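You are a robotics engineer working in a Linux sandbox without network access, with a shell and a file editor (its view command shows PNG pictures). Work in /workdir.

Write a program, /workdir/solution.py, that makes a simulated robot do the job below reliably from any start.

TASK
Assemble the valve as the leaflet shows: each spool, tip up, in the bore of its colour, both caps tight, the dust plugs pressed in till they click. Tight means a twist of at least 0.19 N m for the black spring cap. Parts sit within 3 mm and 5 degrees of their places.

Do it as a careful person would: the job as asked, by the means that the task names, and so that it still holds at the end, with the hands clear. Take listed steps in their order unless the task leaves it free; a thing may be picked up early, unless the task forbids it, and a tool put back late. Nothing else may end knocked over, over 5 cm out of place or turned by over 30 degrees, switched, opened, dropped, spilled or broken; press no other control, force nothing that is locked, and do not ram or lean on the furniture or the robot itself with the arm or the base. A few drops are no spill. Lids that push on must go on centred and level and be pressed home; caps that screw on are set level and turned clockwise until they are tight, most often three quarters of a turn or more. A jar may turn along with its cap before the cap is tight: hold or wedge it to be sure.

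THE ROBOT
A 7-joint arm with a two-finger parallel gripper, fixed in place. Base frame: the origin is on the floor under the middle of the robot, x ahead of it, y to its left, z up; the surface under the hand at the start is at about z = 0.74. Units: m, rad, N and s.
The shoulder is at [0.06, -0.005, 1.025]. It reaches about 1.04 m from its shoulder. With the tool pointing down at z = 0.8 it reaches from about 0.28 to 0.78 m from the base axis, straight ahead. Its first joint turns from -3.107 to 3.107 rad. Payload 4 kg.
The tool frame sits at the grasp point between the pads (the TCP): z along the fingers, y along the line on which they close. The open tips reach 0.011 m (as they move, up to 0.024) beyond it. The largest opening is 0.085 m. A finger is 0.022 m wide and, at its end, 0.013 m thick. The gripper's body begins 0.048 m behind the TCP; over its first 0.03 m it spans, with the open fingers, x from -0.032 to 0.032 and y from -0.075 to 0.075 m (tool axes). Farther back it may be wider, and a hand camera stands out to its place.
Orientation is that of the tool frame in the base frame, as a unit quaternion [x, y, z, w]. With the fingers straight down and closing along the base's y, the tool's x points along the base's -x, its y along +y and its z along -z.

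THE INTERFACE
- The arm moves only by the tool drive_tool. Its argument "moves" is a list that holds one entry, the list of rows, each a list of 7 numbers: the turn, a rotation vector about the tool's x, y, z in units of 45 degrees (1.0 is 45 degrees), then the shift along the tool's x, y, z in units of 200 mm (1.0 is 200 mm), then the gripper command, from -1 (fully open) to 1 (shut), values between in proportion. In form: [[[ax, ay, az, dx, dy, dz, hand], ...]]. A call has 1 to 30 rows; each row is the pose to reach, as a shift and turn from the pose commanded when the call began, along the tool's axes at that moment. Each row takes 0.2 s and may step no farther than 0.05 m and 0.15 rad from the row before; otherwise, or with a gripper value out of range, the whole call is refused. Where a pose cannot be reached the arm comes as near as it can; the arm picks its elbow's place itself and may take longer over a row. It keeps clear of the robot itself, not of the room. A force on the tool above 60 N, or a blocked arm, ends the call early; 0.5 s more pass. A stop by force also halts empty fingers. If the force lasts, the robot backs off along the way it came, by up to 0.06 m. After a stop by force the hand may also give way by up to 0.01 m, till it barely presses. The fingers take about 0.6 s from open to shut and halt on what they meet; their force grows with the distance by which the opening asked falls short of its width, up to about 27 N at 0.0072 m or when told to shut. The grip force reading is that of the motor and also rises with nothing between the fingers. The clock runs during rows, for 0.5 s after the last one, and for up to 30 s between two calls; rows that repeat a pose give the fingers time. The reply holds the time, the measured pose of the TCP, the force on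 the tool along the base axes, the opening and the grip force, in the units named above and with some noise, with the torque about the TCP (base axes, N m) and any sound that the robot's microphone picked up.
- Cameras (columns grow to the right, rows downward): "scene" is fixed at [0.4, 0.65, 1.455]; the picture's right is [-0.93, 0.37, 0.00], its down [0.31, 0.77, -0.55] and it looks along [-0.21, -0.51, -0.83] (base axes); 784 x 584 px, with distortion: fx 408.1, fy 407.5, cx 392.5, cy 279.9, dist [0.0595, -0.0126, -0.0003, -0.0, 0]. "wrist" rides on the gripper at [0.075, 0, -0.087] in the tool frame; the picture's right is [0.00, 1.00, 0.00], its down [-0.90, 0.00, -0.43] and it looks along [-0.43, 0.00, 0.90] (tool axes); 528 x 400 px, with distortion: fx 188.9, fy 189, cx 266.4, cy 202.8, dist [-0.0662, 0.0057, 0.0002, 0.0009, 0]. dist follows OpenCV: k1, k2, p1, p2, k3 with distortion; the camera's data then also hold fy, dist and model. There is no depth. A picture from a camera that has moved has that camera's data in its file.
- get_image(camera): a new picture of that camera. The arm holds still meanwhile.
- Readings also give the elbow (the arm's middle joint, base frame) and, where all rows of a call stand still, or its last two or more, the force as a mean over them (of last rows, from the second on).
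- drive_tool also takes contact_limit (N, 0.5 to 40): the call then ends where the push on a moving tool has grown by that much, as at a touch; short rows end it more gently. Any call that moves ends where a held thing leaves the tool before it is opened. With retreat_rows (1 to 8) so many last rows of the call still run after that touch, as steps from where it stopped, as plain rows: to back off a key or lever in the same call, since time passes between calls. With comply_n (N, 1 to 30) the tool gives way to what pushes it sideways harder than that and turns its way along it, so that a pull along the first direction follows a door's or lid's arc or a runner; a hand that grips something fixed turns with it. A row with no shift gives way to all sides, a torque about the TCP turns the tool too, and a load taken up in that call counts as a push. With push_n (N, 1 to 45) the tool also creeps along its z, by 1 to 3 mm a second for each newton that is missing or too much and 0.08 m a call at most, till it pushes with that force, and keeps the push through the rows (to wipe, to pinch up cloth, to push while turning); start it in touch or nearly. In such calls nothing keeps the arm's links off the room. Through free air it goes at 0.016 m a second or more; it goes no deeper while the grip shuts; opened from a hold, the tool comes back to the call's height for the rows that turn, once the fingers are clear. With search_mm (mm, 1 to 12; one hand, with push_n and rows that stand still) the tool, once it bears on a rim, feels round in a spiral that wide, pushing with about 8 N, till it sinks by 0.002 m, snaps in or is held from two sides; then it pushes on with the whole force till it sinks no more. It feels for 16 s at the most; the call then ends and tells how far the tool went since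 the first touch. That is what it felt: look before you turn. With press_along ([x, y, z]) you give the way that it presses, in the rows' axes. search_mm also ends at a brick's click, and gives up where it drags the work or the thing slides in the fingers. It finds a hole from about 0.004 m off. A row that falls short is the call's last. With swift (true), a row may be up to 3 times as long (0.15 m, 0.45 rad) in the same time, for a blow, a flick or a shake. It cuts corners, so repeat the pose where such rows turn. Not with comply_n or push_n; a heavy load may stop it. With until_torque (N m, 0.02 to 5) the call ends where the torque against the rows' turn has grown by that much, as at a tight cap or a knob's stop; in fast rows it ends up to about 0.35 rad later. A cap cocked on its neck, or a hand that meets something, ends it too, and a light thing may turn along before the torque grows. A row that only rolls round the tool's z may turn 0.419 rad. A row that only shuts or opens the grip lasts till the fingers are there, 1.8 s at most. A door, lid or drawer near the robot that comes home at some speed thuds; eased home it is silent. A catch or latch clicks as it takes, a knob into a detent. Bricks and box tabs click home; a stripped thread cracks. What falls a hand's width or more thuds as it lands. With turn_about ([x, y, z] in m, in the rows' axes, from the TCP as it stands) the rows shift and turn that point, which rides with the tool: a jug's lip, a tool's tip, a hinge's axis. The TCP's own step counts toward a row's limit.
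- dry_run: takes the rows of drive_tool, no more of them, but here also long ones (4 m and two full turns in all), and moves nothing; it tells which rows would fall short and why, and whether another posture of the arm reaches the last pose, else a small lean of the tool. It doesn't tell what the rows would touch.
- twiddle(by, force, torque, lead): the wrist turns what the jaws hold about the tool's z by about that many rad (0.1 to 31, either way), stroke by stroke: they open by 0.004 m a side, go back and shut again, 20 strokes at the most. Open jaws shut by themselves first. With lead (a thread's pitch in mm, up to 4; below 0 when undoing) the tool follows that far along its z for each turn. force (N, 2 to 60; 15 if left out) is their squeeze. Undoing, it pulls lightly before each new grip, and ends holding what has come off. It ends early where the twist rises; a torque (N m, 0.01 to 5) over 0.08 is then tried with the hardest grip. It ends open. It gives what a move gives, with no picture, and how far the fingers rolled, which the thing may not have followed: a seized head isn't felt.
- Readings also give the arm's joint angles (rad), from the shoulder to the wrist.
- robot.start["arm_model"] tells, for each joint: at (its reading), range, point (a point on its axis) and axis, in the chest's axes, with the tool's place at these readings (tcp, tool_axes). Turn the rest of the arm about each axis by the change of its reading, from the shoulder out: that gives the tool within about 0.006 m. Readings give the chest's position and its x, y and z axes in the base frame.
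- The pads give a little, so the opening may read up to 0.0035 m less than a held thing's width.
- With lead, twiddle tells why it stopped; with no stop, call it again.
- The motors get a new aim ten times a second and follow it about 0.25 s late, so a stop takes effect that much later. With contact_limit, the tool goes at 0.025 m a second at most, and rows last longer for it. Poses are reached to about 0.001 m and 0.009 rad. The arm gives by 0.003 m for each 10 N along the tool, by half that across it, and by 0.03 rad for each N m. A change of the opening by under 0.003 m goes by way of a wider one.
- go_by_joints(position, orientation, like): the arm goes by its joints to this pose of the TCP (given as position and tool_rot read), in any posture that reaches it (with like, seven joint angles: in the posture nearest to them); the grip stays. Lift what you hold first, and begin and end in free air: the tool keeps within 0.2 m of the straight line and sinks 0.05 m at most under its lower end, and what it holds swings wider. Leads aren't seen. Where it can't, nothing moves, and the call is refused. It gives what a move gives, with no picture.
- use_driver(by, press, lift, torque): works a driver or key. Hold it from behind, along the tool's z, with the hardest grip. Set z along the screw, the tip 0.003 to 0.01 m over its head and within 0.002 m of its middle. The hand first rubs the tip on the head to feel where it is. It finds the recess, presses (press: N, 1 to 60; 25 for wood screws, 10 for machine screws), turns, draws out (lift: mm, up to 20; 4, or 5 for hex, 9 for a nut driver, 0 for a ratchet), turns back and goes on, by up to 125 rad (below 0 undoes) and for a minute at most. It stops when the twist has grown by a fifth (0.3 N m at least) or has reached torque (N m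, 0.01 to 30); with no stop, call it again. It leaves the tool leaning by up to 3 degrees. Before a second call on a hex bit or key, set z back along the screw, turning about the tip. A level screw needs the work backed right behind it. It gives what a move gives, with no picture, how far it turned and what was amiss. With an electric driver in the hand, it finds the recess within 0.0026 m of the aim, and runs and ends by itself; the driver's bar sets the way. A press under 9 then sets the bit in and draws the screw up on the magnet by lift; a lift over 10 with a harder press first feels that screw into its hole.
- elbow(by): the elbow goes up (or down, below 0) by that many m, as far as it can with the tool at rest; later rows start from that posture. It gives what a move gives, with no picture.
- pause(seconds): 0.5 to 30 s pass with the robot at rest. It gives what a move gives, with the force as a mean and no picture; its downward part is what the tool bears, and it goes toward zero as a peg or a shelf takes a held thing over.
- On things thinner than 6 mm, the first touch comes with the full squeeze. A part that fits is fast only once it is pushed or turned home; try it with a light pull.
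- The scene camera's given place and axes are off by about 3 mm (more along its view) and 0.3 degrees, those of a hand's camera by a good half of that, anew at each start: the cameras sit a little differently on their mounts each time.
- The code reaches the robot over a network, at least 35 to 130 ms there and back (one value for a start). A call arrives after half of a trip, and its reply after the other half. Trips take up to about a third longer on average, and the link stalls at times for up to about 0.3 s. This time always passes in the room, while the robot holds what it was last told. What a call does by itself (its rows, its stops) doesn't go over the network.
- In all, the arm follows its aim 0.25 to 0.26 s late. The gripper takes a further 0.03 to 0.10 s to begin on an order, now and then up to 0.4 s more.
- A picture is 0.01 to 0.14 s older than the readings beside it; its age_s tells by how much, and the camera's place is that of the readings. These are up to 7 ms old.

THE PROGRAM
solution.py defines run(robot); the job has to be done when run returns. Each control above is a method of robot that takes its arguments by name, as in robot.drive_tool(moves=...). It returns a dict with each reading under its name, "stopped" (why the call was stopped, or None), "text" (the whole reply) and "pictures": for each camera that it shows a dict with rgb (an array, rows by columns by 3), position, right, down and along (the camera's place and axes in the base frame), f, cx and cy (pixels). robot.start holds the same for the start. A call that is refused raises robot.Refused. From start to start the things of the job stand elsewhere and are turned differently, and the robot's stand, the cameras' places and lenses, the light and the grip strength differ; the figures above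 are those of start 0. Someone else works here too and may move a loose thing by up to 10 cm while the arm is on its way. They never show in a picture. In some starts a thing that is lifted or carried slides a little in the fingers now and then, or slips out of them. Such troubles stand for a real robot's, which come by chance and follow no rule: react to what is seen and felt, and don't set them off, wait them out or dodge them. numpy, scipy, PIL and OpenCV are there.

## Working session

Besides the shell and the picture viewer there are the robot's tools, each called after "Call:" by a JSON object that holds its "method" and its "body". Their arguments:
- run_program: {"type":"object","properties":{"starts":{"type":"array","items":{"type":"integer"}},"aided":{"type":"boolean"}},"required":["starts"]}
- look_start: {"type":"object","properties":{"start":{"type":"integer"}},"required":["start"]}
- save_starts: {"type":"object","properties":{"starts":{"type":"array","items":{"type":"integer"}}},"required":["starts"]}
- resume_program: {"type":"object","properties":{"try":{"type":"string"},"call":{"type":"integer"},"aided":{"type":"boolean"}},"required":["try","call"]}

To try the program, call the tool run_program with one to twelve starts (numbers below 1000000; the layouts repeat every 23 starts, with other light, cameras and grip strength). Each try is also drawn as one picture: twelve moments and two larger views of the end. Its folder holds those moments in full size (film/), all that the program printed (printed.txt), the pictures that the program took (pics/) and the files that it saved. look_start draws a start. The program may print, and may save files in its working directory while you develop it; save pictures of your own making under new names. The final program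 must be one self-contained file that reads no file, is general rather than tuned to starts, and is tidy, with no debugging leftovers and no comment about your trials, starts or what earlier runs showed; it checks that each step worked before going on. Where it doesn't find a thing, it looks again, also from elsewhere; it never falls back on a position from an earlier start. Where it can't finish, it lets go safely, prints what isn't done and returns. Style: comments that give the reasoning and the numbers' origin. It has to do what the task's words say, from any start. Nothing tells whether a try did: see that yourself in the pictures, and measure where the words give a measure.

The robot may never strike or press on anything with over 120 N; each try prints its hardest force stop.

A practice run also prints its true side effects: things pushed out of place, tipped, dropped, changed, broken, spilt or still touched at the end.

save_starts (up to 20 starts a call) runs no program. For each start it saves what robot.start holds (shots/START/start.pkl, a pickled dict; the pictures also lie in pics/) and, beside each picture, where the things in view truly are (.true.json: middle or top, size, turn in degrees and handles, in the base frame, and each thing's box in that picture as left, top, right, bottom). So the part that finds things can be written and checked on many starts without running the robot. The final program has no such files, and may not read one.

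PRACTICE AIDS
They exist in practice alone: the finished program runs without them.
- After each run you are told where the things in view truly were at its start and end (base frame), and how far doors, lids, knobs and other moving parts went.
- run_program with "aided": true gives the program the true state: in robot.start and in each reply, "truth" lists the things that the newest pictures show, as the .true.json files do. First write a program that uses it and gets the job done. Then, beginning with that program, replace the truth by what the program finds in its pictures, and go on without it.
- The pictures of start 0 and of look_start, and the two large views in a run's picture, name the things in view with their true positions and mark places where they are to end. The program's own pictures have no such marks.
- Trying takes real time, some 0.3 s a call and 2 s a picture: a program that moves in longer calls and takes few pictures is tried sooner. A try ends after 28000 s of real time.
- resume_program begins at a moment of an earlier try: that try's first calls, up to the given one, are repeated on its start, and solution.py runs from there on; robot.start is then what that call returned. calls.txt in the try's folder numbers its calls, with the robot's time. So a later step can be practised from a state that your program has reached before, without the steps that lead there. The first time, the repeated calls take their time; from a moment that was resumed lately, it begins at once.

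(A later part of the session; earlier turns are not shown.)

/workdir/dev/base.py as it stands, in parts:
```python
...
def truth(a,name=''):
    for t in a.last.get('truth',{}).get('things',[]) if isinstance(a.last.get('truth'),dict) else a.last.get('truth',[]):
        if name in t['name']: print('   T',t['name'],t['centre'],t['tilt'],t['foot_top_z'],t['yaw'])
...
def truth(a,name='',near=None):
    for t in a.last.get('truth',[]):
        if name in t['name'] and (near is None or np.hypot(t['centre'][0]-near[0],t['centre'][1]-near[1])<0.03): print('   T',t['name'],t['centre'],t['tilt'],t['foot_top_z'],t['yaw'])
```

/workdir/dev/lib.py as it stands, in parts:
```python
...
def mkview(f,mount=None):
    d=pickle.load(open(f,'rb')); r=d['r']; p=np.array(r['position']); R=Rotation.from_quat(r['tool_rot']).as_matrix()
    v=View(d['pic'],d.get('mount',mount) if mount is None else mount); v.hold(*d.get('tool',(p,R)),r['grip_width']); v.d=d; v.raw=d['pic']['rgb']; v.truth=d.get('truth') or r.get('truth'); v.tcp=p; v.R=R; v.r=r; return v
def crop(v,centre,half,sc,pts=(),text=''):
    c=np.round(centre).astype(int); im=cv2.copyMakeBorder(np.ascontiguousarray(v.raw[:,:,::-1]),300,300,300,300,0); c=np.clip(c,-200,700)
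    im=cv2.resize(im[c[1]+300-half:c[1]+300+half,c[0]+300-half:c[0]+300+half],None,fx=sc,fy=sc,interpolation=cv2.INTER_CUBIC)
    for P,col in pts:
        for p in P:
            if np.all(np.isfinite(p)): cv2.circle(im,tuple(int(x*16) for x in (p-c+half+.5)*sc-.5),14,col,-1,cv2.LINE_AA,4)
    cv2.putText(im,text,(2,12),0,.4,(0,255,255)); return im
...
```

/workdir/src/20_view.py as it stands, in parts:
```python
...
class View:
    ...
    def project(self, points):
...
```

```bash
cd /workdir && cat src/70_job.py; cat dev/wrap.py
```

```text
# ---------------------------------------------------------------------------- the job

CLEAR_HEIGHT = 0.897                # 1 cm over a cap that rests on its thread, the tallest thing here

# Places of the hand camera in the valve's frame (u, v, z), its heading against u and its lean.
# The high ones show the table; the low ones, turned a quarter apart, calibrate the camera; the
# last ones look behind the valve and toward the table's ends for a thing that is missing.
OVERVIEWS = [(0.25, 0.02, 1.11, -90, -0.05), (0.0, -0.11, 1.08, -90, -0.25), (-0.25, 0.02, 1.11, -90, -0.05)]
CLOSE_VIEWS = [(-0.07, -0.05, 0.99, 15, 0), (-0.02, 0.0, 0.97, -55, 0),
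               (0.02, 0.07, 0.99, -125, 0), (0.06, -0.05, 0.98, -195, 0)]
MORE_VIEWS = [[(-0.10, 0.12, 1.08, -90, -0.3), (0.10, 0.12, 1.08, -90, -0.3)],
              [(0.38, -0.05, 1.06, -45, 0), (0.25, -0.15, 1.04, -135, -0.2)],
              [(-0.25, -0.15, 1.04, -45, -0.2), (-0.38, -0.05, 1.06, -135, 0)]]

# For each kind, the height of its foot when it meets what it goes into or over and when it is
# home, and the push that it takes: a spool rubs in its bore with up to 7 N, a plug snaps at 5 N.
Seat = namedtuple("Seat", "rim home push")
SEATS = {**{kind: Seat(BOSS_TOP, 0.761, 15) for kind in SPOOLS.values()},
         RING: Seat(0.861, BOSS_TOP, 5), SPRING: Seat(0.861, 0.844, 5),
         CAP: Seat(0.874, 0.831, 5), PLUG: Seat(VALVE_TOP, 0.8165, 12)}
CAP_TIGHT = 0.825                   # its foot after three turns on the 2 mm thread
CAP_TORQUE = 0.3                    # the 0.19 N m asked for, and a margin for rubbing and noise

# The leaflet's steps in its order.
STEPS = [(SPOOLS[colour], bore, f"the {colour} bore") for colour, bore in BORES.items()] \
    + [(kind, bore, f"the {colour} bore") for kind in (RING, SPRING, CAP) for colour, bore in BORES.items()] \
    + [(PLUG, port, f"port {number}") for number, port in enumerate(PORTS, 1)]


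class Job:
    def __init__(self, robot):
        self.robot, self.arm = robot, Arm(robot)
        self.mount = np.zeros(6)
        self.bench = None
        self.held = None            # the part in the fingers, in the tool's frame
        origin, axes = View(robot.start["pictures"]["wrist"]).given
        tcp, tool = self.arm.pose()
        self.camera_place, self.camera_axes = (origin - tcp) @ tool, tool.T @ axes

    # ---- looking

    def look(self):
        """A picture from the hand; the tool's pose in it follows from the camera's."""
        view = View(self.robot.get_image(camera="wrist")["pictures"]["wrist"], self.mount)
        axes = view.given[1] @ self.camera_axes.T
        view.hold(view.given[0] - axes @ self.camera_place, axes, self.arm.reply["grip_width"])
        view.reading = self.arm.pose()
        return view

    def look_from(self, valve, u, v, z, heading, lean):
        heading = valve.yaw + valve.side * np.radians(heading)
        camera = valve.place(u, v, z)
        heading -= swing(camera, heading) - np.clip(swing(camera, heading), -SWING_LIMIT, SWING_LIMIT)
        self.go(camera - tool_axes(heading, lean) @ self.camera_place, heading, lean)
        return self.look()

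    def find_valve(self):
        """The valve by its painted rings: in the start's pictures, else in a sweep over the table."""
        score, valve = max((spot_valve(View(picture)) for picture in self.robot.start["pictures"].values()),
                           key=lambda found: found[0])
        for direction in np.radians([45, 10, -25, -60, 80]):
            if score > 0.06:
                return valve
            place = at_height(SHOULDER, 1.08) + 0.5 * np.array([np.cos(direction), np.sin(direction), 0])
            self.go(place, direction + SWING_MIDDLE, -0.4)
            score, valve = spot_valve(self.look())
        raise Trouble("the valve is nowhere in sight")

    def match_readings(self, views):
        """The readings and the camera's places differ by a level shift; turning the hand shows it."""
        terms = np.concatenate([np.hstack([view.reading[1], -np.eye(3)[:, :2]]) for view in views])
        gaps = np.concatenate([view.given[0] - view.reading[0] for view in views])
        solution = np.linalg.lstsq(terms, gaps, rcond=None)[0]
        self.camera_place, self.arm.offset = solution[:3], at_height(solution[3:], 0.0)
        self.camera_axes = Rotation.from_matrix(
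            [view.reading[1].T @ view.given[1] for view in views]).mean().as_matrix()

    def survey(self):
        """Find the valve, calibrate the hand camera on it, and chart the table."""
        self.arm.set_opening(FULL_OPENING)
        valve = self.find_valve()
        views = [self.look_from(valve, *OVERVIEWS[0])]
        self.arm.reply = self.robot.elbow(by=0.2)
        views += [self.look_from(valve, *place) for place in OVERVIEWS[1:]]
        valve = spot_valve(views[1])[1] or valve
        views += [self.look_from(valve, *place) for place in CLOSE_VIEWS]
        self.match_readings(views)
        # The mount is good to 2 mm and 0.2 degrees.  The ports tell which way round the valve is.
        spread = [0.002] * 3 + [0.003] * 3 + [0.01, 0.01, 0.05]
        valve, mount, _ = max((fit_valve(views[3:], Valve(valve.middle, valve.yaw, side), self.mount, spread)
                               for side in (1, -1)), key=lambda fit: fit[2])
        valve, self.mount, match = fit_valve(views, valve, mount, spread)
        if match < 0.7:
            raise Trouble("the valve's rings and ports don't show clearly")
        self.bench = Bench(valve)
        self.bench.chart(views)
        self.bench.search(views)

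    def seek(self, kind):
        """Look over the whole table, from more and more places, till none of the kind is missing."""
        self.arm.opening = FULL_OPENING
        views = []
        for places in [OVERVIEWS] + MORE_VIEWS:
            views += [self.look_from(self.bench.valve, *place) for place in places]
            self.bench.update(views)
            if self.bench.missing(kind) <= 0:
                return

    # ---- taking and setting down

    def go(self, point, heading, lean):
        """Travel to a pose, high enough for the hand and what hangs from it to pass over everything."""
        hang = 0.025
        if self.held:
            ends = self.held.foot, self.held.at(self.held.kind.height)
            turning = abs(lean - heading_and_lean(self.arm.aim_axes)[1]) > 0.2
            hang = max(hang, *np.linalg.norm(ends, axis=1)) + turning * self.held.kind.radius
        start, way = at_height(self.arm.aim, CLEAR_HEIGHT), at_height(point - self.arm.aim, 0.0)
        if self.bench and crosses(self.bench.leaflet, start, way[None], 1.0, 0.05)[0]:
            hang += TABLE_Z + LEAFLET[2] + 0.03 - CLEAR_HEIGHT
        self.arm.travel(point, heading, lean, CLEAR_HEIGHT + hang)

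    def choose(self, kind):
        """The part to take next and its grip: one of that kind, or what hems such a one in."""
        bench = self.bench
        if not bench.nearest(kind, bench.valve.middle):
            self.seek(kind)
        parts = sorted((part for part in bench.loose if part.kind is kind),
                       key=lambda part: (not part.upright(), apart(part.foot, bench.valve.middle)))
        neighbours = [other for part in parts for other in bench.loose
                      if other.kind.round and other.kind is not kind
                      and box_distance(other.box(), part.middle) < part.kind.radius + 0.04]
        for part in parts + sorted(neighbours, key=lambda other: -other.bottom()):
            covered = any(other.kind.round and other.bottom() > part.bottom() + 0.004
                          and apart(other.middle, part.middle) < other.kind.radius + part.kind.radius
                          for other in bench.loose)
            grip = None if covered else plan_grip(part, bench.obstacles(part))
            if grip and grip.room > 0:
                return part, grip
        raise Trouble("there is no room for the fingers round it" if parts else "it is nowhere in sight")

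    def take(self, part, grip):
        """Grip a loose part and lift it.  False if it isn't as planned for, seen from nearer."""
        arm, bench = self.arm, self.bench
        arm.opening = grip.opening
        point, heading, views = grip.point, grip.heading, []
        self.go(at_height(point, max(CLEAR_HEIGHT, point[2] + 0.05)), heading, grip.lean)
        for height in (0.045, 0.0):
            views.append(self.look())
            bench.update(views[-1:])
            before, part = part, bench.examine(views, part)
            if not part or apart(part.middle, before.middle) > 0.005 or part.axis @ before.axis < 0.98:
                return False
            spin = np.arctan2(*np.cross(before.axis, part.axis)[2:], 1) * part.lying()
            point, heading = part.middle + turn(spin * UP) @ (point - before.middle), heading + spin
            axes = tool_axes(heading, grip.lean)
            if room_for_hand(point, axes, grip.opening, bench.obstacles(part)) < min(grip.room, 0.002) - 0.002:
                return False
            arm.centre(within_reach(at_height(point, arm.aim[2]), axes), axes=axes, tolerance=0.001, tries=1)
            if not (arm.plumb(point + max(height, 0.012) * UP, rest=3 * (height > 0), contact_limit=6)
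                    and (height or arm.line(point, step=0.004, contact_limit=6))):
                raise Trouble("the hand touched something on its way down")
        arm.centre(point, tolerance=0.0008, tries=2)
        width, usual = arm.set_opening(0.0), HOLDS[part.kind].width
        if abs(width - usual + 0.001) > (0.003 if part.upright() else 0.007):
            arm.set_opening(grip.opening)
            raise Trouble(f"the fingers shut to {width * 1000:.0f} mm, not {usual * 1000:.0f}")
        bench.loose.remove(part)
        # Shutting centres the part between the pads, and squares a lying one to them.
        held = part.relative_to(*arm.pose())
        square = turn(np.cross(held.axis, unit(held.axis * [1, 0, 1])))
        self.held, arm.gripped = Part(part.kind, held.foot * [1, 0, 1], square @ held.axes), width
        arm.plumb(arm.aim + 0.03 * UP, step=0.006)
        return True

    def fetch(self, kind):
        """Get a part of the kind into the fingers, upright and held firmly enough to be fitted."""
        for _ in range(8):
            part, grip = self.choose(kind)
            if self.take(part, grip):
                # A leaning pad covers too little of a ring to keep it level on the spool.
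                if part.kind is kind and part.upright() and not (kind is RING and abs(grip.lean) > 0.17):
                    return
                self.park()
        raise Trouble("it couldn't be taken upright")

    def follow_slide(self):
        """See how far the held part has slid down between the pads."""
        view = self.look()
        part = self.held.carried(view.tcp, view.tool)
        slid = max((fit_part([view], Part(part.kind, part.foot - slide * UP, part.axes),
                             [0.0004, 0.0004, 0.003, 0, 0, 0]) for slide in np.arange(0, 0.016, 0.004)),
                   key=lambda fit: fit.match)
        if slid.match > 0.35 and abs(slid.foot[2] - part.foot[2]) > 0.001:
            part = Part(part.kind, at_height(part.foot, slid.foot[2]), part.axes)
            self.held = part.relative_to(view.tcp, view.tool)

    def held_now(self):
        return self.held.carried(*self.arm.pose())

    def lower(self, z, step, force):
        """Lower the held part till its lowest point is at z.  False if it meets something first."""
        return self.arm.line(self.arm.aim + (z - self.held_now().bottom()) * UP, step=step, contact_limit=force)

    def let_go(self, opening):
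        """Open the fingers and rise clear; returns the part as it stood in them."""
        part, self.held = self.held_now(), None
        self.arm.set_opening(opening)
        self.rise()
        return part

    def rise(self):
        """Take the open fingers straight up from round a part."""
        arm = self.arm
        arm.plumb(arm.aim + 0.03 * UP, step=0.008)
        arm.plumb(at_height(arm.aim, max(CLEAR_HEIGHT + 0.025, arm.aim[2] + 0.005)), step=0.025, rest=2)

    def park(self):
        """Set the held part down on free table, upright if its grip allows."""
        grip = plan_parking(self.held, self.bench, self.arm.aim)
        if not grip:
            raise Trouble("there is no free place to set it down")
        self.go(grip.point + 0.04 * UP, grip.heading, grip.lean)
        self.follow_slide()
        if self.lower(TABLE_Z + 0.008, 0.005, 4):
            self.lower(TABLE_Z - 0.004, 0.001, 2.5)
        part = self.let_go(grip.opening)
        self.bench.loose.append(Part(part.kind, part.foot + (TABLE_Z - part.bottom()) * UP, part.axes))

    # ---- fitting

    def is_home(self):
        """Whether the held part is within 2 mm of its seat; if it seems short, it may have slid."""
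        home = SEATS[self.held.kind].home
        if self.held_now().foot[2] > home + 0.002:
            self.arm.ease()
            self.follow_slide()
        return self.held_now().foot[2] <= home + 0.002

    def fit(self, place):
        """Feed the held part into its place, let it go, and see that it is there."""
        arm, bench, kind = self.arm, self.bench, self.held.kind
        rim, home, push = SEATS[kind]
        seat = bench.valve.place(*place, home)
        grip = plan_placing(self.held, seat, bench.obstacles())
        if not grip or grip.room < 0:
            raise Trouble("the hand, holding it so, has no room at the valve")
        for _ in range(3):
            self.go(grip.point + (rim - home + 0.025) * UP, grip.heading, grip.lean)
            self.follow_slide()
            arm.centre(at_height(seat, rim + 0.003), self.held.foot)
            arm.heard = ""
            # Slowly past the rim and onto the seat, since a stop takes effect a quarter second late.
            if self.lower(rim - 0.003, 0.0015, 3) and self.lower(home + 0.003, 0.004, push):
                self.lower(home - 0.004, 0.001, push if kind is PLUG else 3)
            if not self.is_home() or (kind is PLUG and not arm.heard):
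                arm.feel_down(max(push + 5, 10))
            if self.is_home():
                break
            arm.plumb(arm.aim + (rim + 0.025 - self.held_now().foot[2]) * UP, step=0.006, rest=2)
        else:
            raise Trouble("it stops short of its seat")
        self.let_go(grip.opening)
        self.inspect(Part(kind, seat))

    def inspect(self, part):
        """See that a part sits at its place; if it is seen elsewhere, it counts as loose again."""
        bench = self.bench
        view = self.look()
        seen = fit_part([view], part, [0.001, 0.001, 0.003, 0, 0, 0], [other.box() for other in bench.fitted])
        self.result = seen
        bench.fitted.append(part)

    def tighten(self, place):
        """Screw down the cap that rests on its thread, with the hand upright on the bore's axis."""
        arm, bench = self.arm, self.bench
        cap = bench.fitted[-1]
        point = cap.at(HOLDS[CAP].heights[0] + tip_reach(HOLDS[CAP].width))
        arm.opening = HOLDS[CAP].width + 0.012
        self.go(at_height(point, CLEAR_HEIGHT + 0.025), bearing(point) + SWING_MIDDLE, 0.0)
        arm.centre(at_height(point, arm.aim[2]), tolerance=0.001, tries=1)
        if not arm.plumb(point, contact_limit=6):
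            raise Trouble("the hand touched the cap on its way down")
        arm.centre(point, tolerance=0.0005)
        rolled = 0.0
        while rolled < 40 and "torque" not in (arm.reply["stopped"] or ""):
            arm.take_over(self.robot.twiddle(by=22, force=25, torque=CAP_TORQUE, lead=2))
            rolled += abs(arm.reply["fingers rolled"])
        arm.set_opening(arm.opening)
        self.rise()
        bench.fitted.pop()
        self.inspect(Part(CAP, at_height(cap.foot, CAP_TIGHT)))

    # ---- the whole

    def regroup(self, kind):
        """After a trouble: empty the hand, raise it, and see where everything is now."""
        if self.held and self.arm.gripped:
            self.park()
            return
        self.held = None
        self.rise()
        self.seek(kind)

    def step(self, kind, place):
        for attempt in range(8):
            try:
                if attempt:
                    self.regroup(kind)
                self.fetch(kind)
                self.fit(place)
                if kind is CAP:
                    self.tighten(place)
                return
            except Trouble as trouble:
                print(f"{kind.name}: {trouble}")
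        raise Trouble(f"the {kind.name} couldn't be fitted")

    def run(self):
        steps = list(STEPS)
        try:
            self.survey()
            while steps:
                self.step(*steps[0][:2])
                steps.pop(0)
        except Trouble as trouble:
            print(f"Stopped: {trouble}.  Not done:", ", ".join(f"{kind.name} at {name}" for kind, _, name in steps))


def run(robot):
    Job(robot).run()


# ======== dev logging (never in the final file)
import pickle, traceback, functools, time as _time
np.set_printoptions(suppress=True, precision=2, linewidth=200)
_LOG = []; _N = [0]; _J = [None]; _DEPTH = [0]
def log(*a):
    j = _J[0]
    _LOG.append(f"{j.arm.reply['clock'] if j else 0:6.1f} " + ' '.join(str(x) for x in a))
def _fmt(x):
    if isinstance(x, Part): return f"<{x.kind.name} {x.foot*1e3} ax{x.axis[:2]*1e3} m{x.match:.2f} s{x.seen:.2f}>"
    if isinstance(x, Kind): return x.name
    if isinstance(x, View): return f"pic{getattr(x,'n','')}"
    if isinstance(x, Valve): return f"<valve {x.middle[:2]*1e3} {np.degrees(x.yaw):.2f}>"
    if isinstance(x, Grip): return f"<grip {x.point*1e3} sw{np.degrees(swing(x.point,x.heading)):.0f} lean{np.degrees(x.lean):.1f} op{x.opening*1e3:.0f} room{x.room*1e3:.1f}>"
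    if isinstance(x, np.ndarray): return str(x*1e3) if x.size < 7 else '..'
    if isinstance(x, (float, np.floating)): return f"{x:.4f}"
    if isinstance(x, (tuple, list)): return '(' + ','.join(_fmt(y) for y in x[:8] if not isinstance(y, Box)) + ')'
    return str(x)[:60] if isinstance(x, (int, bool, str, np.bool_, type(None))) else ''
def _wrap(owner, name, enter=False):
    f = getattr(owner, name, None) if owner else globals().get(name)
    if f is None: return
    def g(*a, **k):
        if enter: log('>>', name, *[_fmt(x) for x in a])
        try: r = f(*a, **k)
        except Exception as e:
            log('!!', name, repr(e)); raise
        if r is not None or not enter: log('  ', name, '->', _fmt(r))
        return r
    setattr(owner, name, g) if owner else globals().__setitem__(name, g)
class _Robot:
    def __init__(s, r): s._r = r; s.start = r.start; s.Refused = r.Refused; s.truth = r.start.get('truth'); s.pic = None
    def __getattr__(s, name):
        def call(**k):
            r = getattr(s._r, name)(**k)
            if r.get('truth'): s.truth = r['truth']
            if name == 'get_image': s.pic = list(r['pictures'].values())[0]
            elif name != 'drive_tool': log(name, k, '|', r['stopped'], '|', _extra(r), r.get('position'))
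            return r
        return call
def _extra(r):
    known = ('clock','position','tool_rot','wrist_force','torque','grip_width','grip_force','joint','elbow','chest','stopped','mean force','truth')
    return ' | '.join(l for l in r['text'].split('\n') if not l.startswith(known))[:400]
_drive = Arm.drive
def _d(self, poses, **k):
    ok = _drive(self, poses, **k); j = _J[0]; p, R = self.pose(); r = self.reply
    ft = ''
    if j and j.held is not None and getattr(j, 'target', None) is not None and apart(p, j.target) < 0.07:
        h = turn(heading_and_lean(R)[0] * UP); ft = f"foot{(j.held.carried(p, R).foot - j.target) @ h * 1e3} Fh{self.force() @ h}"
    log(f"     d{len(poses)}", k or '', f"z{p[2]:.4f} err{(p-poses[-1][0])*1e3 if poses else ''}" , ft or f"F{self.force()}", f"w{r['grip_width']}", (r['stopped'] or '')[:50], _extra(r))
    return ok
Arm.drive = _d
_look = Job.look
def _l(self):
    v = _look(self); v.n = _N[0]; _N[0] += 1; log('   pic', v.n)
    pickle.dump({'pic': self.robot.pic, 'r': self.arm.reply, 'truth': self.robot.truth, 'mount': self.mount, 'tool': (v.tcp, v.tool),
                 'held': None if self.held is None else (self.held.kind.name, self.held.foot, self.held.axes),
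                 'valve': self.bench and (self.bench.valve.middle, self.bench.valve.yaw), 'leaflet': self.bench and [tuple(b) for b in self.bench.leaflet],
                 'loose': self.bench and [(p.kind.name, p.foot, p.axes) for p in self.bench.loose],
                 'fitted': self.bench and [(p.kind.name, p.foot, p.axes) for p in self.bench.fitted]}, open(f'{v.n:03d}.pkl', 'wb'))
    return v
Job.look = _l
for _n in ('plan_grip', 'plan_placing', 'fit_valve', 'plan_upending', 'plan_parking'): _wrap(None, _n)
for _n in [n for n in vars(Job) if not n.startswith('_') and n not in ('look', 'look_from', 'foot_now', 'run', 'twiddled', 'push')]:
    _wrap(Job, _n, enter=_n not in ('measure',))
_search = Bench.search
def _s(self, views):
    before = list(self.loose); _search(self, views)
    for p in self.loose:
        if p not in before: log('   found', _fmt(p))
    m = [k.name for k in STOCK if self.missing(k) > 0]
    if m: log('   missing', m)
Bench.search = _s
_init = Job.__init__
def _i(self, robot): _init(self, robot); _J[0] = self
Job.__init__ = _i
_run = run
def run(robot):
    t = _time.time(); c = _time.process_time(); R = _Robot(robot)
    try: _run(R)
    except Exception:
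        log(traceback.format_exc()); print(traceback.format_exc()[-700:])
    finally:
        log('real', round(_time.time() - t), 'cpu', round(_time.process_time() - c))
        open('log.txt', 'w').write('\n'.join(_LOG))
```

```bash
cd /workdir && cat dev/lib.py dev/show.sh dev/stage.py dev/t6.py dev/t15.py dev/t9.py; ls runs | tail -30; ls dev
```

```text
import glob,pickle,sys,time,json
sys.path.insert(0,'/workdir/dev')
exec(''.join(open(f).read() for f in sorted(glob.glob('/workdir/src/*.py'))))
from mont import mont
np.set_printoptions(suppress=True,precision=2,linewidth=200)
def mkview(f,mount=None):
    d=pickle.load(open(f,'rb')); r=d['r']; p=np.array(r['position']); R=Rotation.from_quat(r['tool_rot']).as_matrix()
    v=View(d['pic'],d.get('mount',mount) if mount is None else mount); v.hold(*d.get('tool',(p,R)),r['grip_width']); v.d=d; v.raw=d['pic']['rgb']; v.truth=d.get('truth') or r.get('truth'); v.tcp=p; v.R=R; v.r=r; return v
def crop(v,centre,half,sc,pts=(),text=''):
    c=np.round(centre).astype(int); im=cv2.copyMakeBorder(np.ascontiguousarray(v.raw[:,:,::-1]),300,300,300,300,0); c=np.clip(c,-200,700)
    im=cv2.resize(im[c[1]+300-half:c[1]+300+half,c[0]+300-half:c[0]+300+half],None,fx=sc,fy=sc,interpolation=cv2.INTER_CUBIC)
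    for P,col in pts:
        for p in P:
            if np.all(np.isfinite(p)): cv2.circle(im,tuple(int(x*16) for x in (p-c+half+.5)*sc-.5),14,col,-1,cv2.LINE_AA,4)
    cv2.putText(im,text,(2,12),0,.4,(0,255,255)); return im
def drawpart(v,part,half=40,sc=4,text='',blockers=(),dots=True):
    pl,n=silhouette(v,part); px=v.project(pl); ok=v.shows(pl,blockers); o=v.edges(px,n,part.kind.colour,2)
    return crop(v,px.mean(0),half,sc,[(px[ok],(255,255,0)),((px+o[:,None]*n)[ok],(255,0,255))] if dots else [],text)
#!/bin/bash
# show.sh run start t0 t1
awk -v a=$3 -v b=$4 '$1>=a && $1<=b' /workdir/runs/$(printf %03d $((10#$1)))_start$2/log.txt | grep -v "STAGE\|keys" | sed -E "s/\{'push_n.*\} / PUSH /; s/\{'contact_limit': ([0-9.]+)\}/cl\1/; s/ +/ /g; s/stopped in row/row/" | cut -c1-${5:-130}
# usage: stage.py out.png half scale run:start:pic ...   (crops round the TCP with the held part's outline)
exec(open('dev/lib.py').read())
KINDS={k.name:k for k in STOCK}
half,sc=int(sys.argv[2]),float(sys.argv[3]); ims=[]
for a in sys.argv[4:]:
    r,s,ns=a.split(':')
    for n in ns.split(','):
        v=mkview(f'runs/{int(r):03d}_start{s}/{int(n):03d}.pkl'); pts=[]
        if v.d['held'] and sc>2:
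            k,f,ax=v.d['held']; p=Part(KINDS[k],f,ax).carried(*v.d['tool']); pts=[(v.project(silhouette(v,p)[0])[::2],(255,255,0))]
        ims.append(crop(v,(266,225),half,sc,pts,text=f'{s}:{n}'))
cols=max(1,1600//ims[0].shape[1]); ims+=[ims[0]*0]*(-len(ims)%cols)
cv2.imwrite(sys.argv[1],np.vstack([np.hstack(ims[i:i+cols]) for i in range(0,len(ims),cols)]))
exec(open('dev/lib.py').read())
from multiprocessing import Pool
C=pickle.load(open('dev/cal012.pkl','rb'))
def one(s):
    d,mid,yaw,m,T=C[s]; V=[mkview(f,m) for f in sorted(glob.glob(d+'/00*.pkl'))]; b=Bench(Valve(mid,yaw)); t=time.time(); b.chart(V); t1=time.time(); b.search(V); t2=time.time()
    lf=[t for t in T if t['name']=='leaflet'][0]; o=f'{s} t {t1-t:.1f} {t2-t1:.1f} '
    if b.leaflet:
        L=b.leaflet[0]; foot=L.centre-L.axes@[0,.0575,L.half[2]]; A=turn(np.radians(lf['yaw'])*UP); o+=f"leaf {((foot-lf['centre'])@A+[0,.0965,0])[:2]*1e3} {np.degrees(np.arctan2(L.axes[1,0],L.axes[0,0]))-lf['yaw']:.1f} "
    o+=' MISSING %s'%[k.name for k in STOCK if b.missing(k)>0] if any(b.missing(k)>0 for k in STOCK) else ''
    for p in b.loose:
        t=min(T,key=lambda t:apart(t['centre'],p.middle)); e=np.linalg.norm(np.array(t['centre'])-p.middle)*1e3
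        o+=f" {p.kind.name[-4:]} {p.match:.2f}"+(f"[e{e:.1f} seen{p.seen:.1f} tilt {np.degrees(np.arccos(p.axis[2].clip(-1,1))):.0f} {t['name'][:8]}]" if e>2.5 or not p.upright() else '')
    return o
with Pool(2) as P:
    for o in P.map(one,sorted(C)): print(o)
# close-view identification and slide measure on run 014
exec(open('dev/lib.py').read())
KINDS={k.name:k for k in STOCK}
KN={'red':PLUG,'ora':RING,'gre':SPRING,'bla':CAP,'blu':SPOOLS['blue'],'yel':SPOOLS['yellow']}
from collections import defaultdict
from multiprocessing import Pool
def things(D): T=D['truth']; return T['things'] if isinstance(T,dict) else T
def one(d):
    L=open(d+'/log.txt').read().split('\n'); out=[]; kind=None
    for i,l in enumerate(L):
        if '=====' in l: kind=KINDS[l.split('===== ')[1].strip()]
        if 'STAGE' not in l: continue
        st=l.split()[-1]; n=int(L[i+1].split()[-1]); v=mkview(f'{d}/{n:03d}.pkl'); D=v.d; tcp,tool=D['tool']; V=Valve(*D['valve'])
        fitted=[Part(KINDS[a],b,c) for a,b,c in D['fitted']]
        tr=[t for t in things(D) if KN.get(t['name'][:3]) is kind]
        if not tr: continue
        t=min(tr,key=lambda t:np.linalg.norm(np.array(t['centre'])-tcp)); tag=f'{d[14:]}:{n}'
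        if st in('seat','in'):
            p=Part(kind,*D['held'][1:]).carried(tcp,tool)
            s=max((fit_part([v],Part(kind,p.foot-z*UP,p.axes),[.0004,.0004,.003,0,0,0]) for z in np.arange(0,.016,.004)),key=lambda f:f.match)
            out.append((st,kind.name[-4:],tag,s.match,(s.middle[2]-t['centre'][2])*1e3,(p.middle[2]-t['centre'][2])*1e3))
        if st=='released':
            seat=min([V.place(*s,0.825 if kind is CAP else SEATS[kind].home) for s in PORTS+list(BORES.values())],key=lambda s:apart(s,tcp))
            s=fit_part([v],Part(kind,seat),[.001,.001,.003,0,0,0],[o.box() for o in fitted if o.kind.colour in BORES and kind is RING])
            out.append((st,kind.name[-4:],tag,s.match,(s.foot[2]-seat[2])*1e3,apart(s.foot,seat)*1e3))
        if st in('hover','open') and t['tilt']<5:
            b=Bench(V); b.fitted=fitted; b.loose=[Part(KINDS[a],f,c) for a,f,c in D['loose']]; p=b.nearest(kind,t['centre'])
            if p and apart(p.middle,t['centre'])<.004: s=b.refit([v],p,.003,windows=(4,2)); out.append((st,kind.name[-4:],tag,s.match,s.seen,0))
    return out
R=defaultdict(list)
with Pool(2) as P:
    for o in P.map(one,sorted(glob.glob('runs/014_start*'))):
        for e in o: R[e[:2]+(0,)*0].append(e[2:])
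for k in sorted(R):
    A=np.array([e[1:] for e in R[k]]); w=[R[k][i][0] for i in np.argsort(A[:,0])[:2]]; w2=[R[k][i][0] for i in np.argsort(-abs(A[:,1]))[:2]]
    print(k,len(A),'match',np.percentile(A[:,0],[0,20,50]),w,'b',np.percentile(A[:,1],[0,20,50,80,100]),w2,'c',np.percentile(A[:,2],[0,50,100]))
exec(open('dev/lib.py').read())
import lay
KN={'red':PLUG,'ora':RING,'gre':SPRING,'bla':CAP,'blu':SPOOLS['blue'],'yel':SPOOLS['yellow'],'dus':RACK,'gra':PALLET}
C=pickle.load(open('dev/cal012.pkl','rb'))

for L in (map(int,sys.argv[1:]) if sys.argv[1:] else range(23)):
    if L in C: _,mid,yaw,_,T=C[L]
    else:
        _,b,y=lay.V[L]; mid=(b+y)/2; yaw=np.round(np.arctan2(*(y-b)[::-1])/(np.pi/4))*np.pi/4; T=lay.things(L)
    b=Bench(Valve(mid,yaw)); o=''; t0=time.time()
    for t in T:
        k=KN.get(t['name'][:3])
        if k and t['tilt']<5 and all(apart(p.foot,t['centre'])>.003 for p in b.loose): b.loose.append(Part(k,[*t['centre'][:2],t['foot_top_z'][0]],turn(np.radians(t['yaw'])*UP)))
        if t['name']=='leaflet':
            R=turn(np.radians(t['yaw'])*UP); b.leaflet=[span_box((-0.22,-0.005,0),(0.22,0.12,.328),at_height(t['centre'],.74)+R@[0,-.0925,0],R@turn([-np.arctan2(*LEAFLET[1:]),0,0]))]
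    for k in (SPOOLS['blue'],SPOOLS['yellow'],RING,SPRING,CAP,PLUG):
        for p in [p for p in b.loose if p.kind is k]:
            g=plan_grip(p,b.obstacles(p)); b.loose.remove(p)
            if g is None: o+=f' {k.name}: NONE r={apart(p.foot,SHOULDER):.3f}'
            elif g.lean or g.room<.006: o+=f' | {k.name} r{apart(p.foot,SHOULDER):.2f} lean{np.degrees(g.lean):.0f} sw{np.degrees(swing(g.point,g.heading)):.0f} room{g.room*1e3:.1f}'
            if k.colour in BORES: b.fitted.append(Part(k,b.valve.place(*BORES[k.colour],.761)))
    print(L,'%.0fs'%(time.time()-t0),o)
    if sys.argv[1:]:
        for t in T: print('   ',t['name'],b.valve.local(np.array(t['centre']))*1e3,t['yaw']-round(np.degrees(b.valve.yaw)))
011_start10
011_start11
011_start14
011_start16
011_start18
011_start6
012_start0
012_start1
012_start10
012_start11
012_start2
012_start3
012_start4
012_start5
012_start6
012_start7
012_start8
012_start9
013_start0
013_start4
014_start1
014_start12
014_start13
014_start14
014_start15
014_start16
014_start5
014_start6
014_start7
014_start8
70_job_draft.py
base.py
cal011.pkl
cal012.pkl
col.py
e1.py
e2.py
e3.py
e4.py
e5.py
e6.py
e7.py
e8.py
e9.py
geom1.pkl
geom1.py
handview.py
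lay.py
lib.py
mont.py
sheet.py
show.sh
stage.py
t1.py
t10.py
t11.py
t12.py
t13.py
t14.py
t15.py
t2.py
t3.py
t4.py
t5.py
t6.py
t7.py
t8.py
t9.py
v1.py
valves.pkl
wrap.py
x1.py
```

View /workdir/start0/pics/000_scene.png

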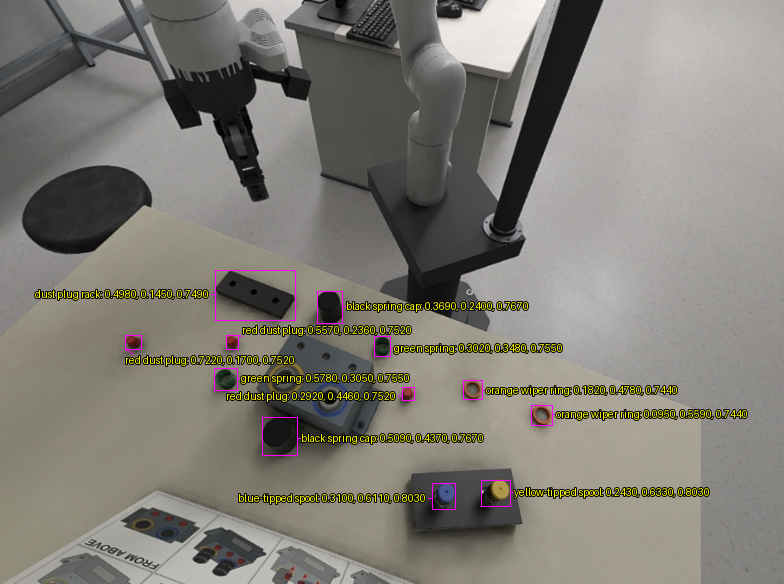

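```bash
cd /workdir && cat > dev/t16.py <<'E'
exec(open('dev/lib.py').read())
ims=[]
for n in range(12,24):
    try: v=mkview(f'runs/013_start0/{n:03d}.pkl')
    except Exception as e: print(e); break
    T=v.truth['things'] if isinstance(v.truth,dict) else v.truth
    t=[t for t in T if 'spool' in t['name'] and t['tilt']>20]
    if t:
        print(n,t[0]['name'],t[0]['centre'],t[0]['tilt'],t[0].get('yaw'))
        ims.append(crop(v,v.project(np.array(t[0]['centre'])),50,4,text=str(n)))
ims=ims[:8]; ims+=[ims[0]*0]*(-len(ims)%4)
cv2.imwrite('/tmp/a.png',np.vstack([np.hstack(ims[i:i+4]) for i in range(0,len(ims),4)]))
print(t)
E
python3 dev/t16.py
```

```text
13 yellow-tipped spool [0.408, 0.602, 0.751] 90 111.0
14 yellow-tipped spool [0.405, 0.61, 0.751] 90 111.0
15 yellow-tipped spool [0.405, 0.61, 0.751] 90 111.0
16 yellow-tipped spool [0.405, 0.61, 0.751] 90 111.0
17 yellow-tipped spool [0.405, 0.61, 0.751] 90 111.0
18 yellow-tipped spool [0.405, 0.61, 0.751] 90 111.0
19 yellow-tipped spool [0.405, 0.61, 0.751] 90 111.0
20 yellow-tipped spool [0.405, 0.61, 0.751] 90 111.0
21 yellow-tipped spool [0.405, 0.61, 0.751] 90 111.0
22 yellow-tipped spool [0.405, 0.61, 0.751] 90 111.0
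23 yellow-tipped spool [0.405, 0.61, 0.751] 90 111.0Traceback (most recent call last):
  File "/workdir/dev/t16.py", line 12, in <module>
    cv2.imwrite('/tmp/a.png',np.vstack([np.hstack(ims[i:i+4]) for i in range(0,len(ims),4)]))
                                        ~~~~~~~~~^^^^^^^^^^^^
    return _nx.concatenate(arrs, 1, dtype=dtype, casting=casting)
           ~~~~~~~~~~~~~~~^^^^^^^^^^^^^^^^^^^^^^^^^^^^^^^^^^^^^^^
ValueError: all the input array dimensions except for the concatenation axis must match exactly, but along dimension 0, the array at index 0 has size 400 and the array at index 3 has size 200
```

View /tmp/a.png

```text
The path /tmp/a.png does not exist. Please provide a valid path.
```

```bash
cd /workdir && sed -i 's/c=np.clip(c,-200,700)/c=np.clip(c,[half-300]*2,[828-half,700-half])/' dev/lib.py && python3 dev/t16.py >/dev/null
```

```text
(no output)
```

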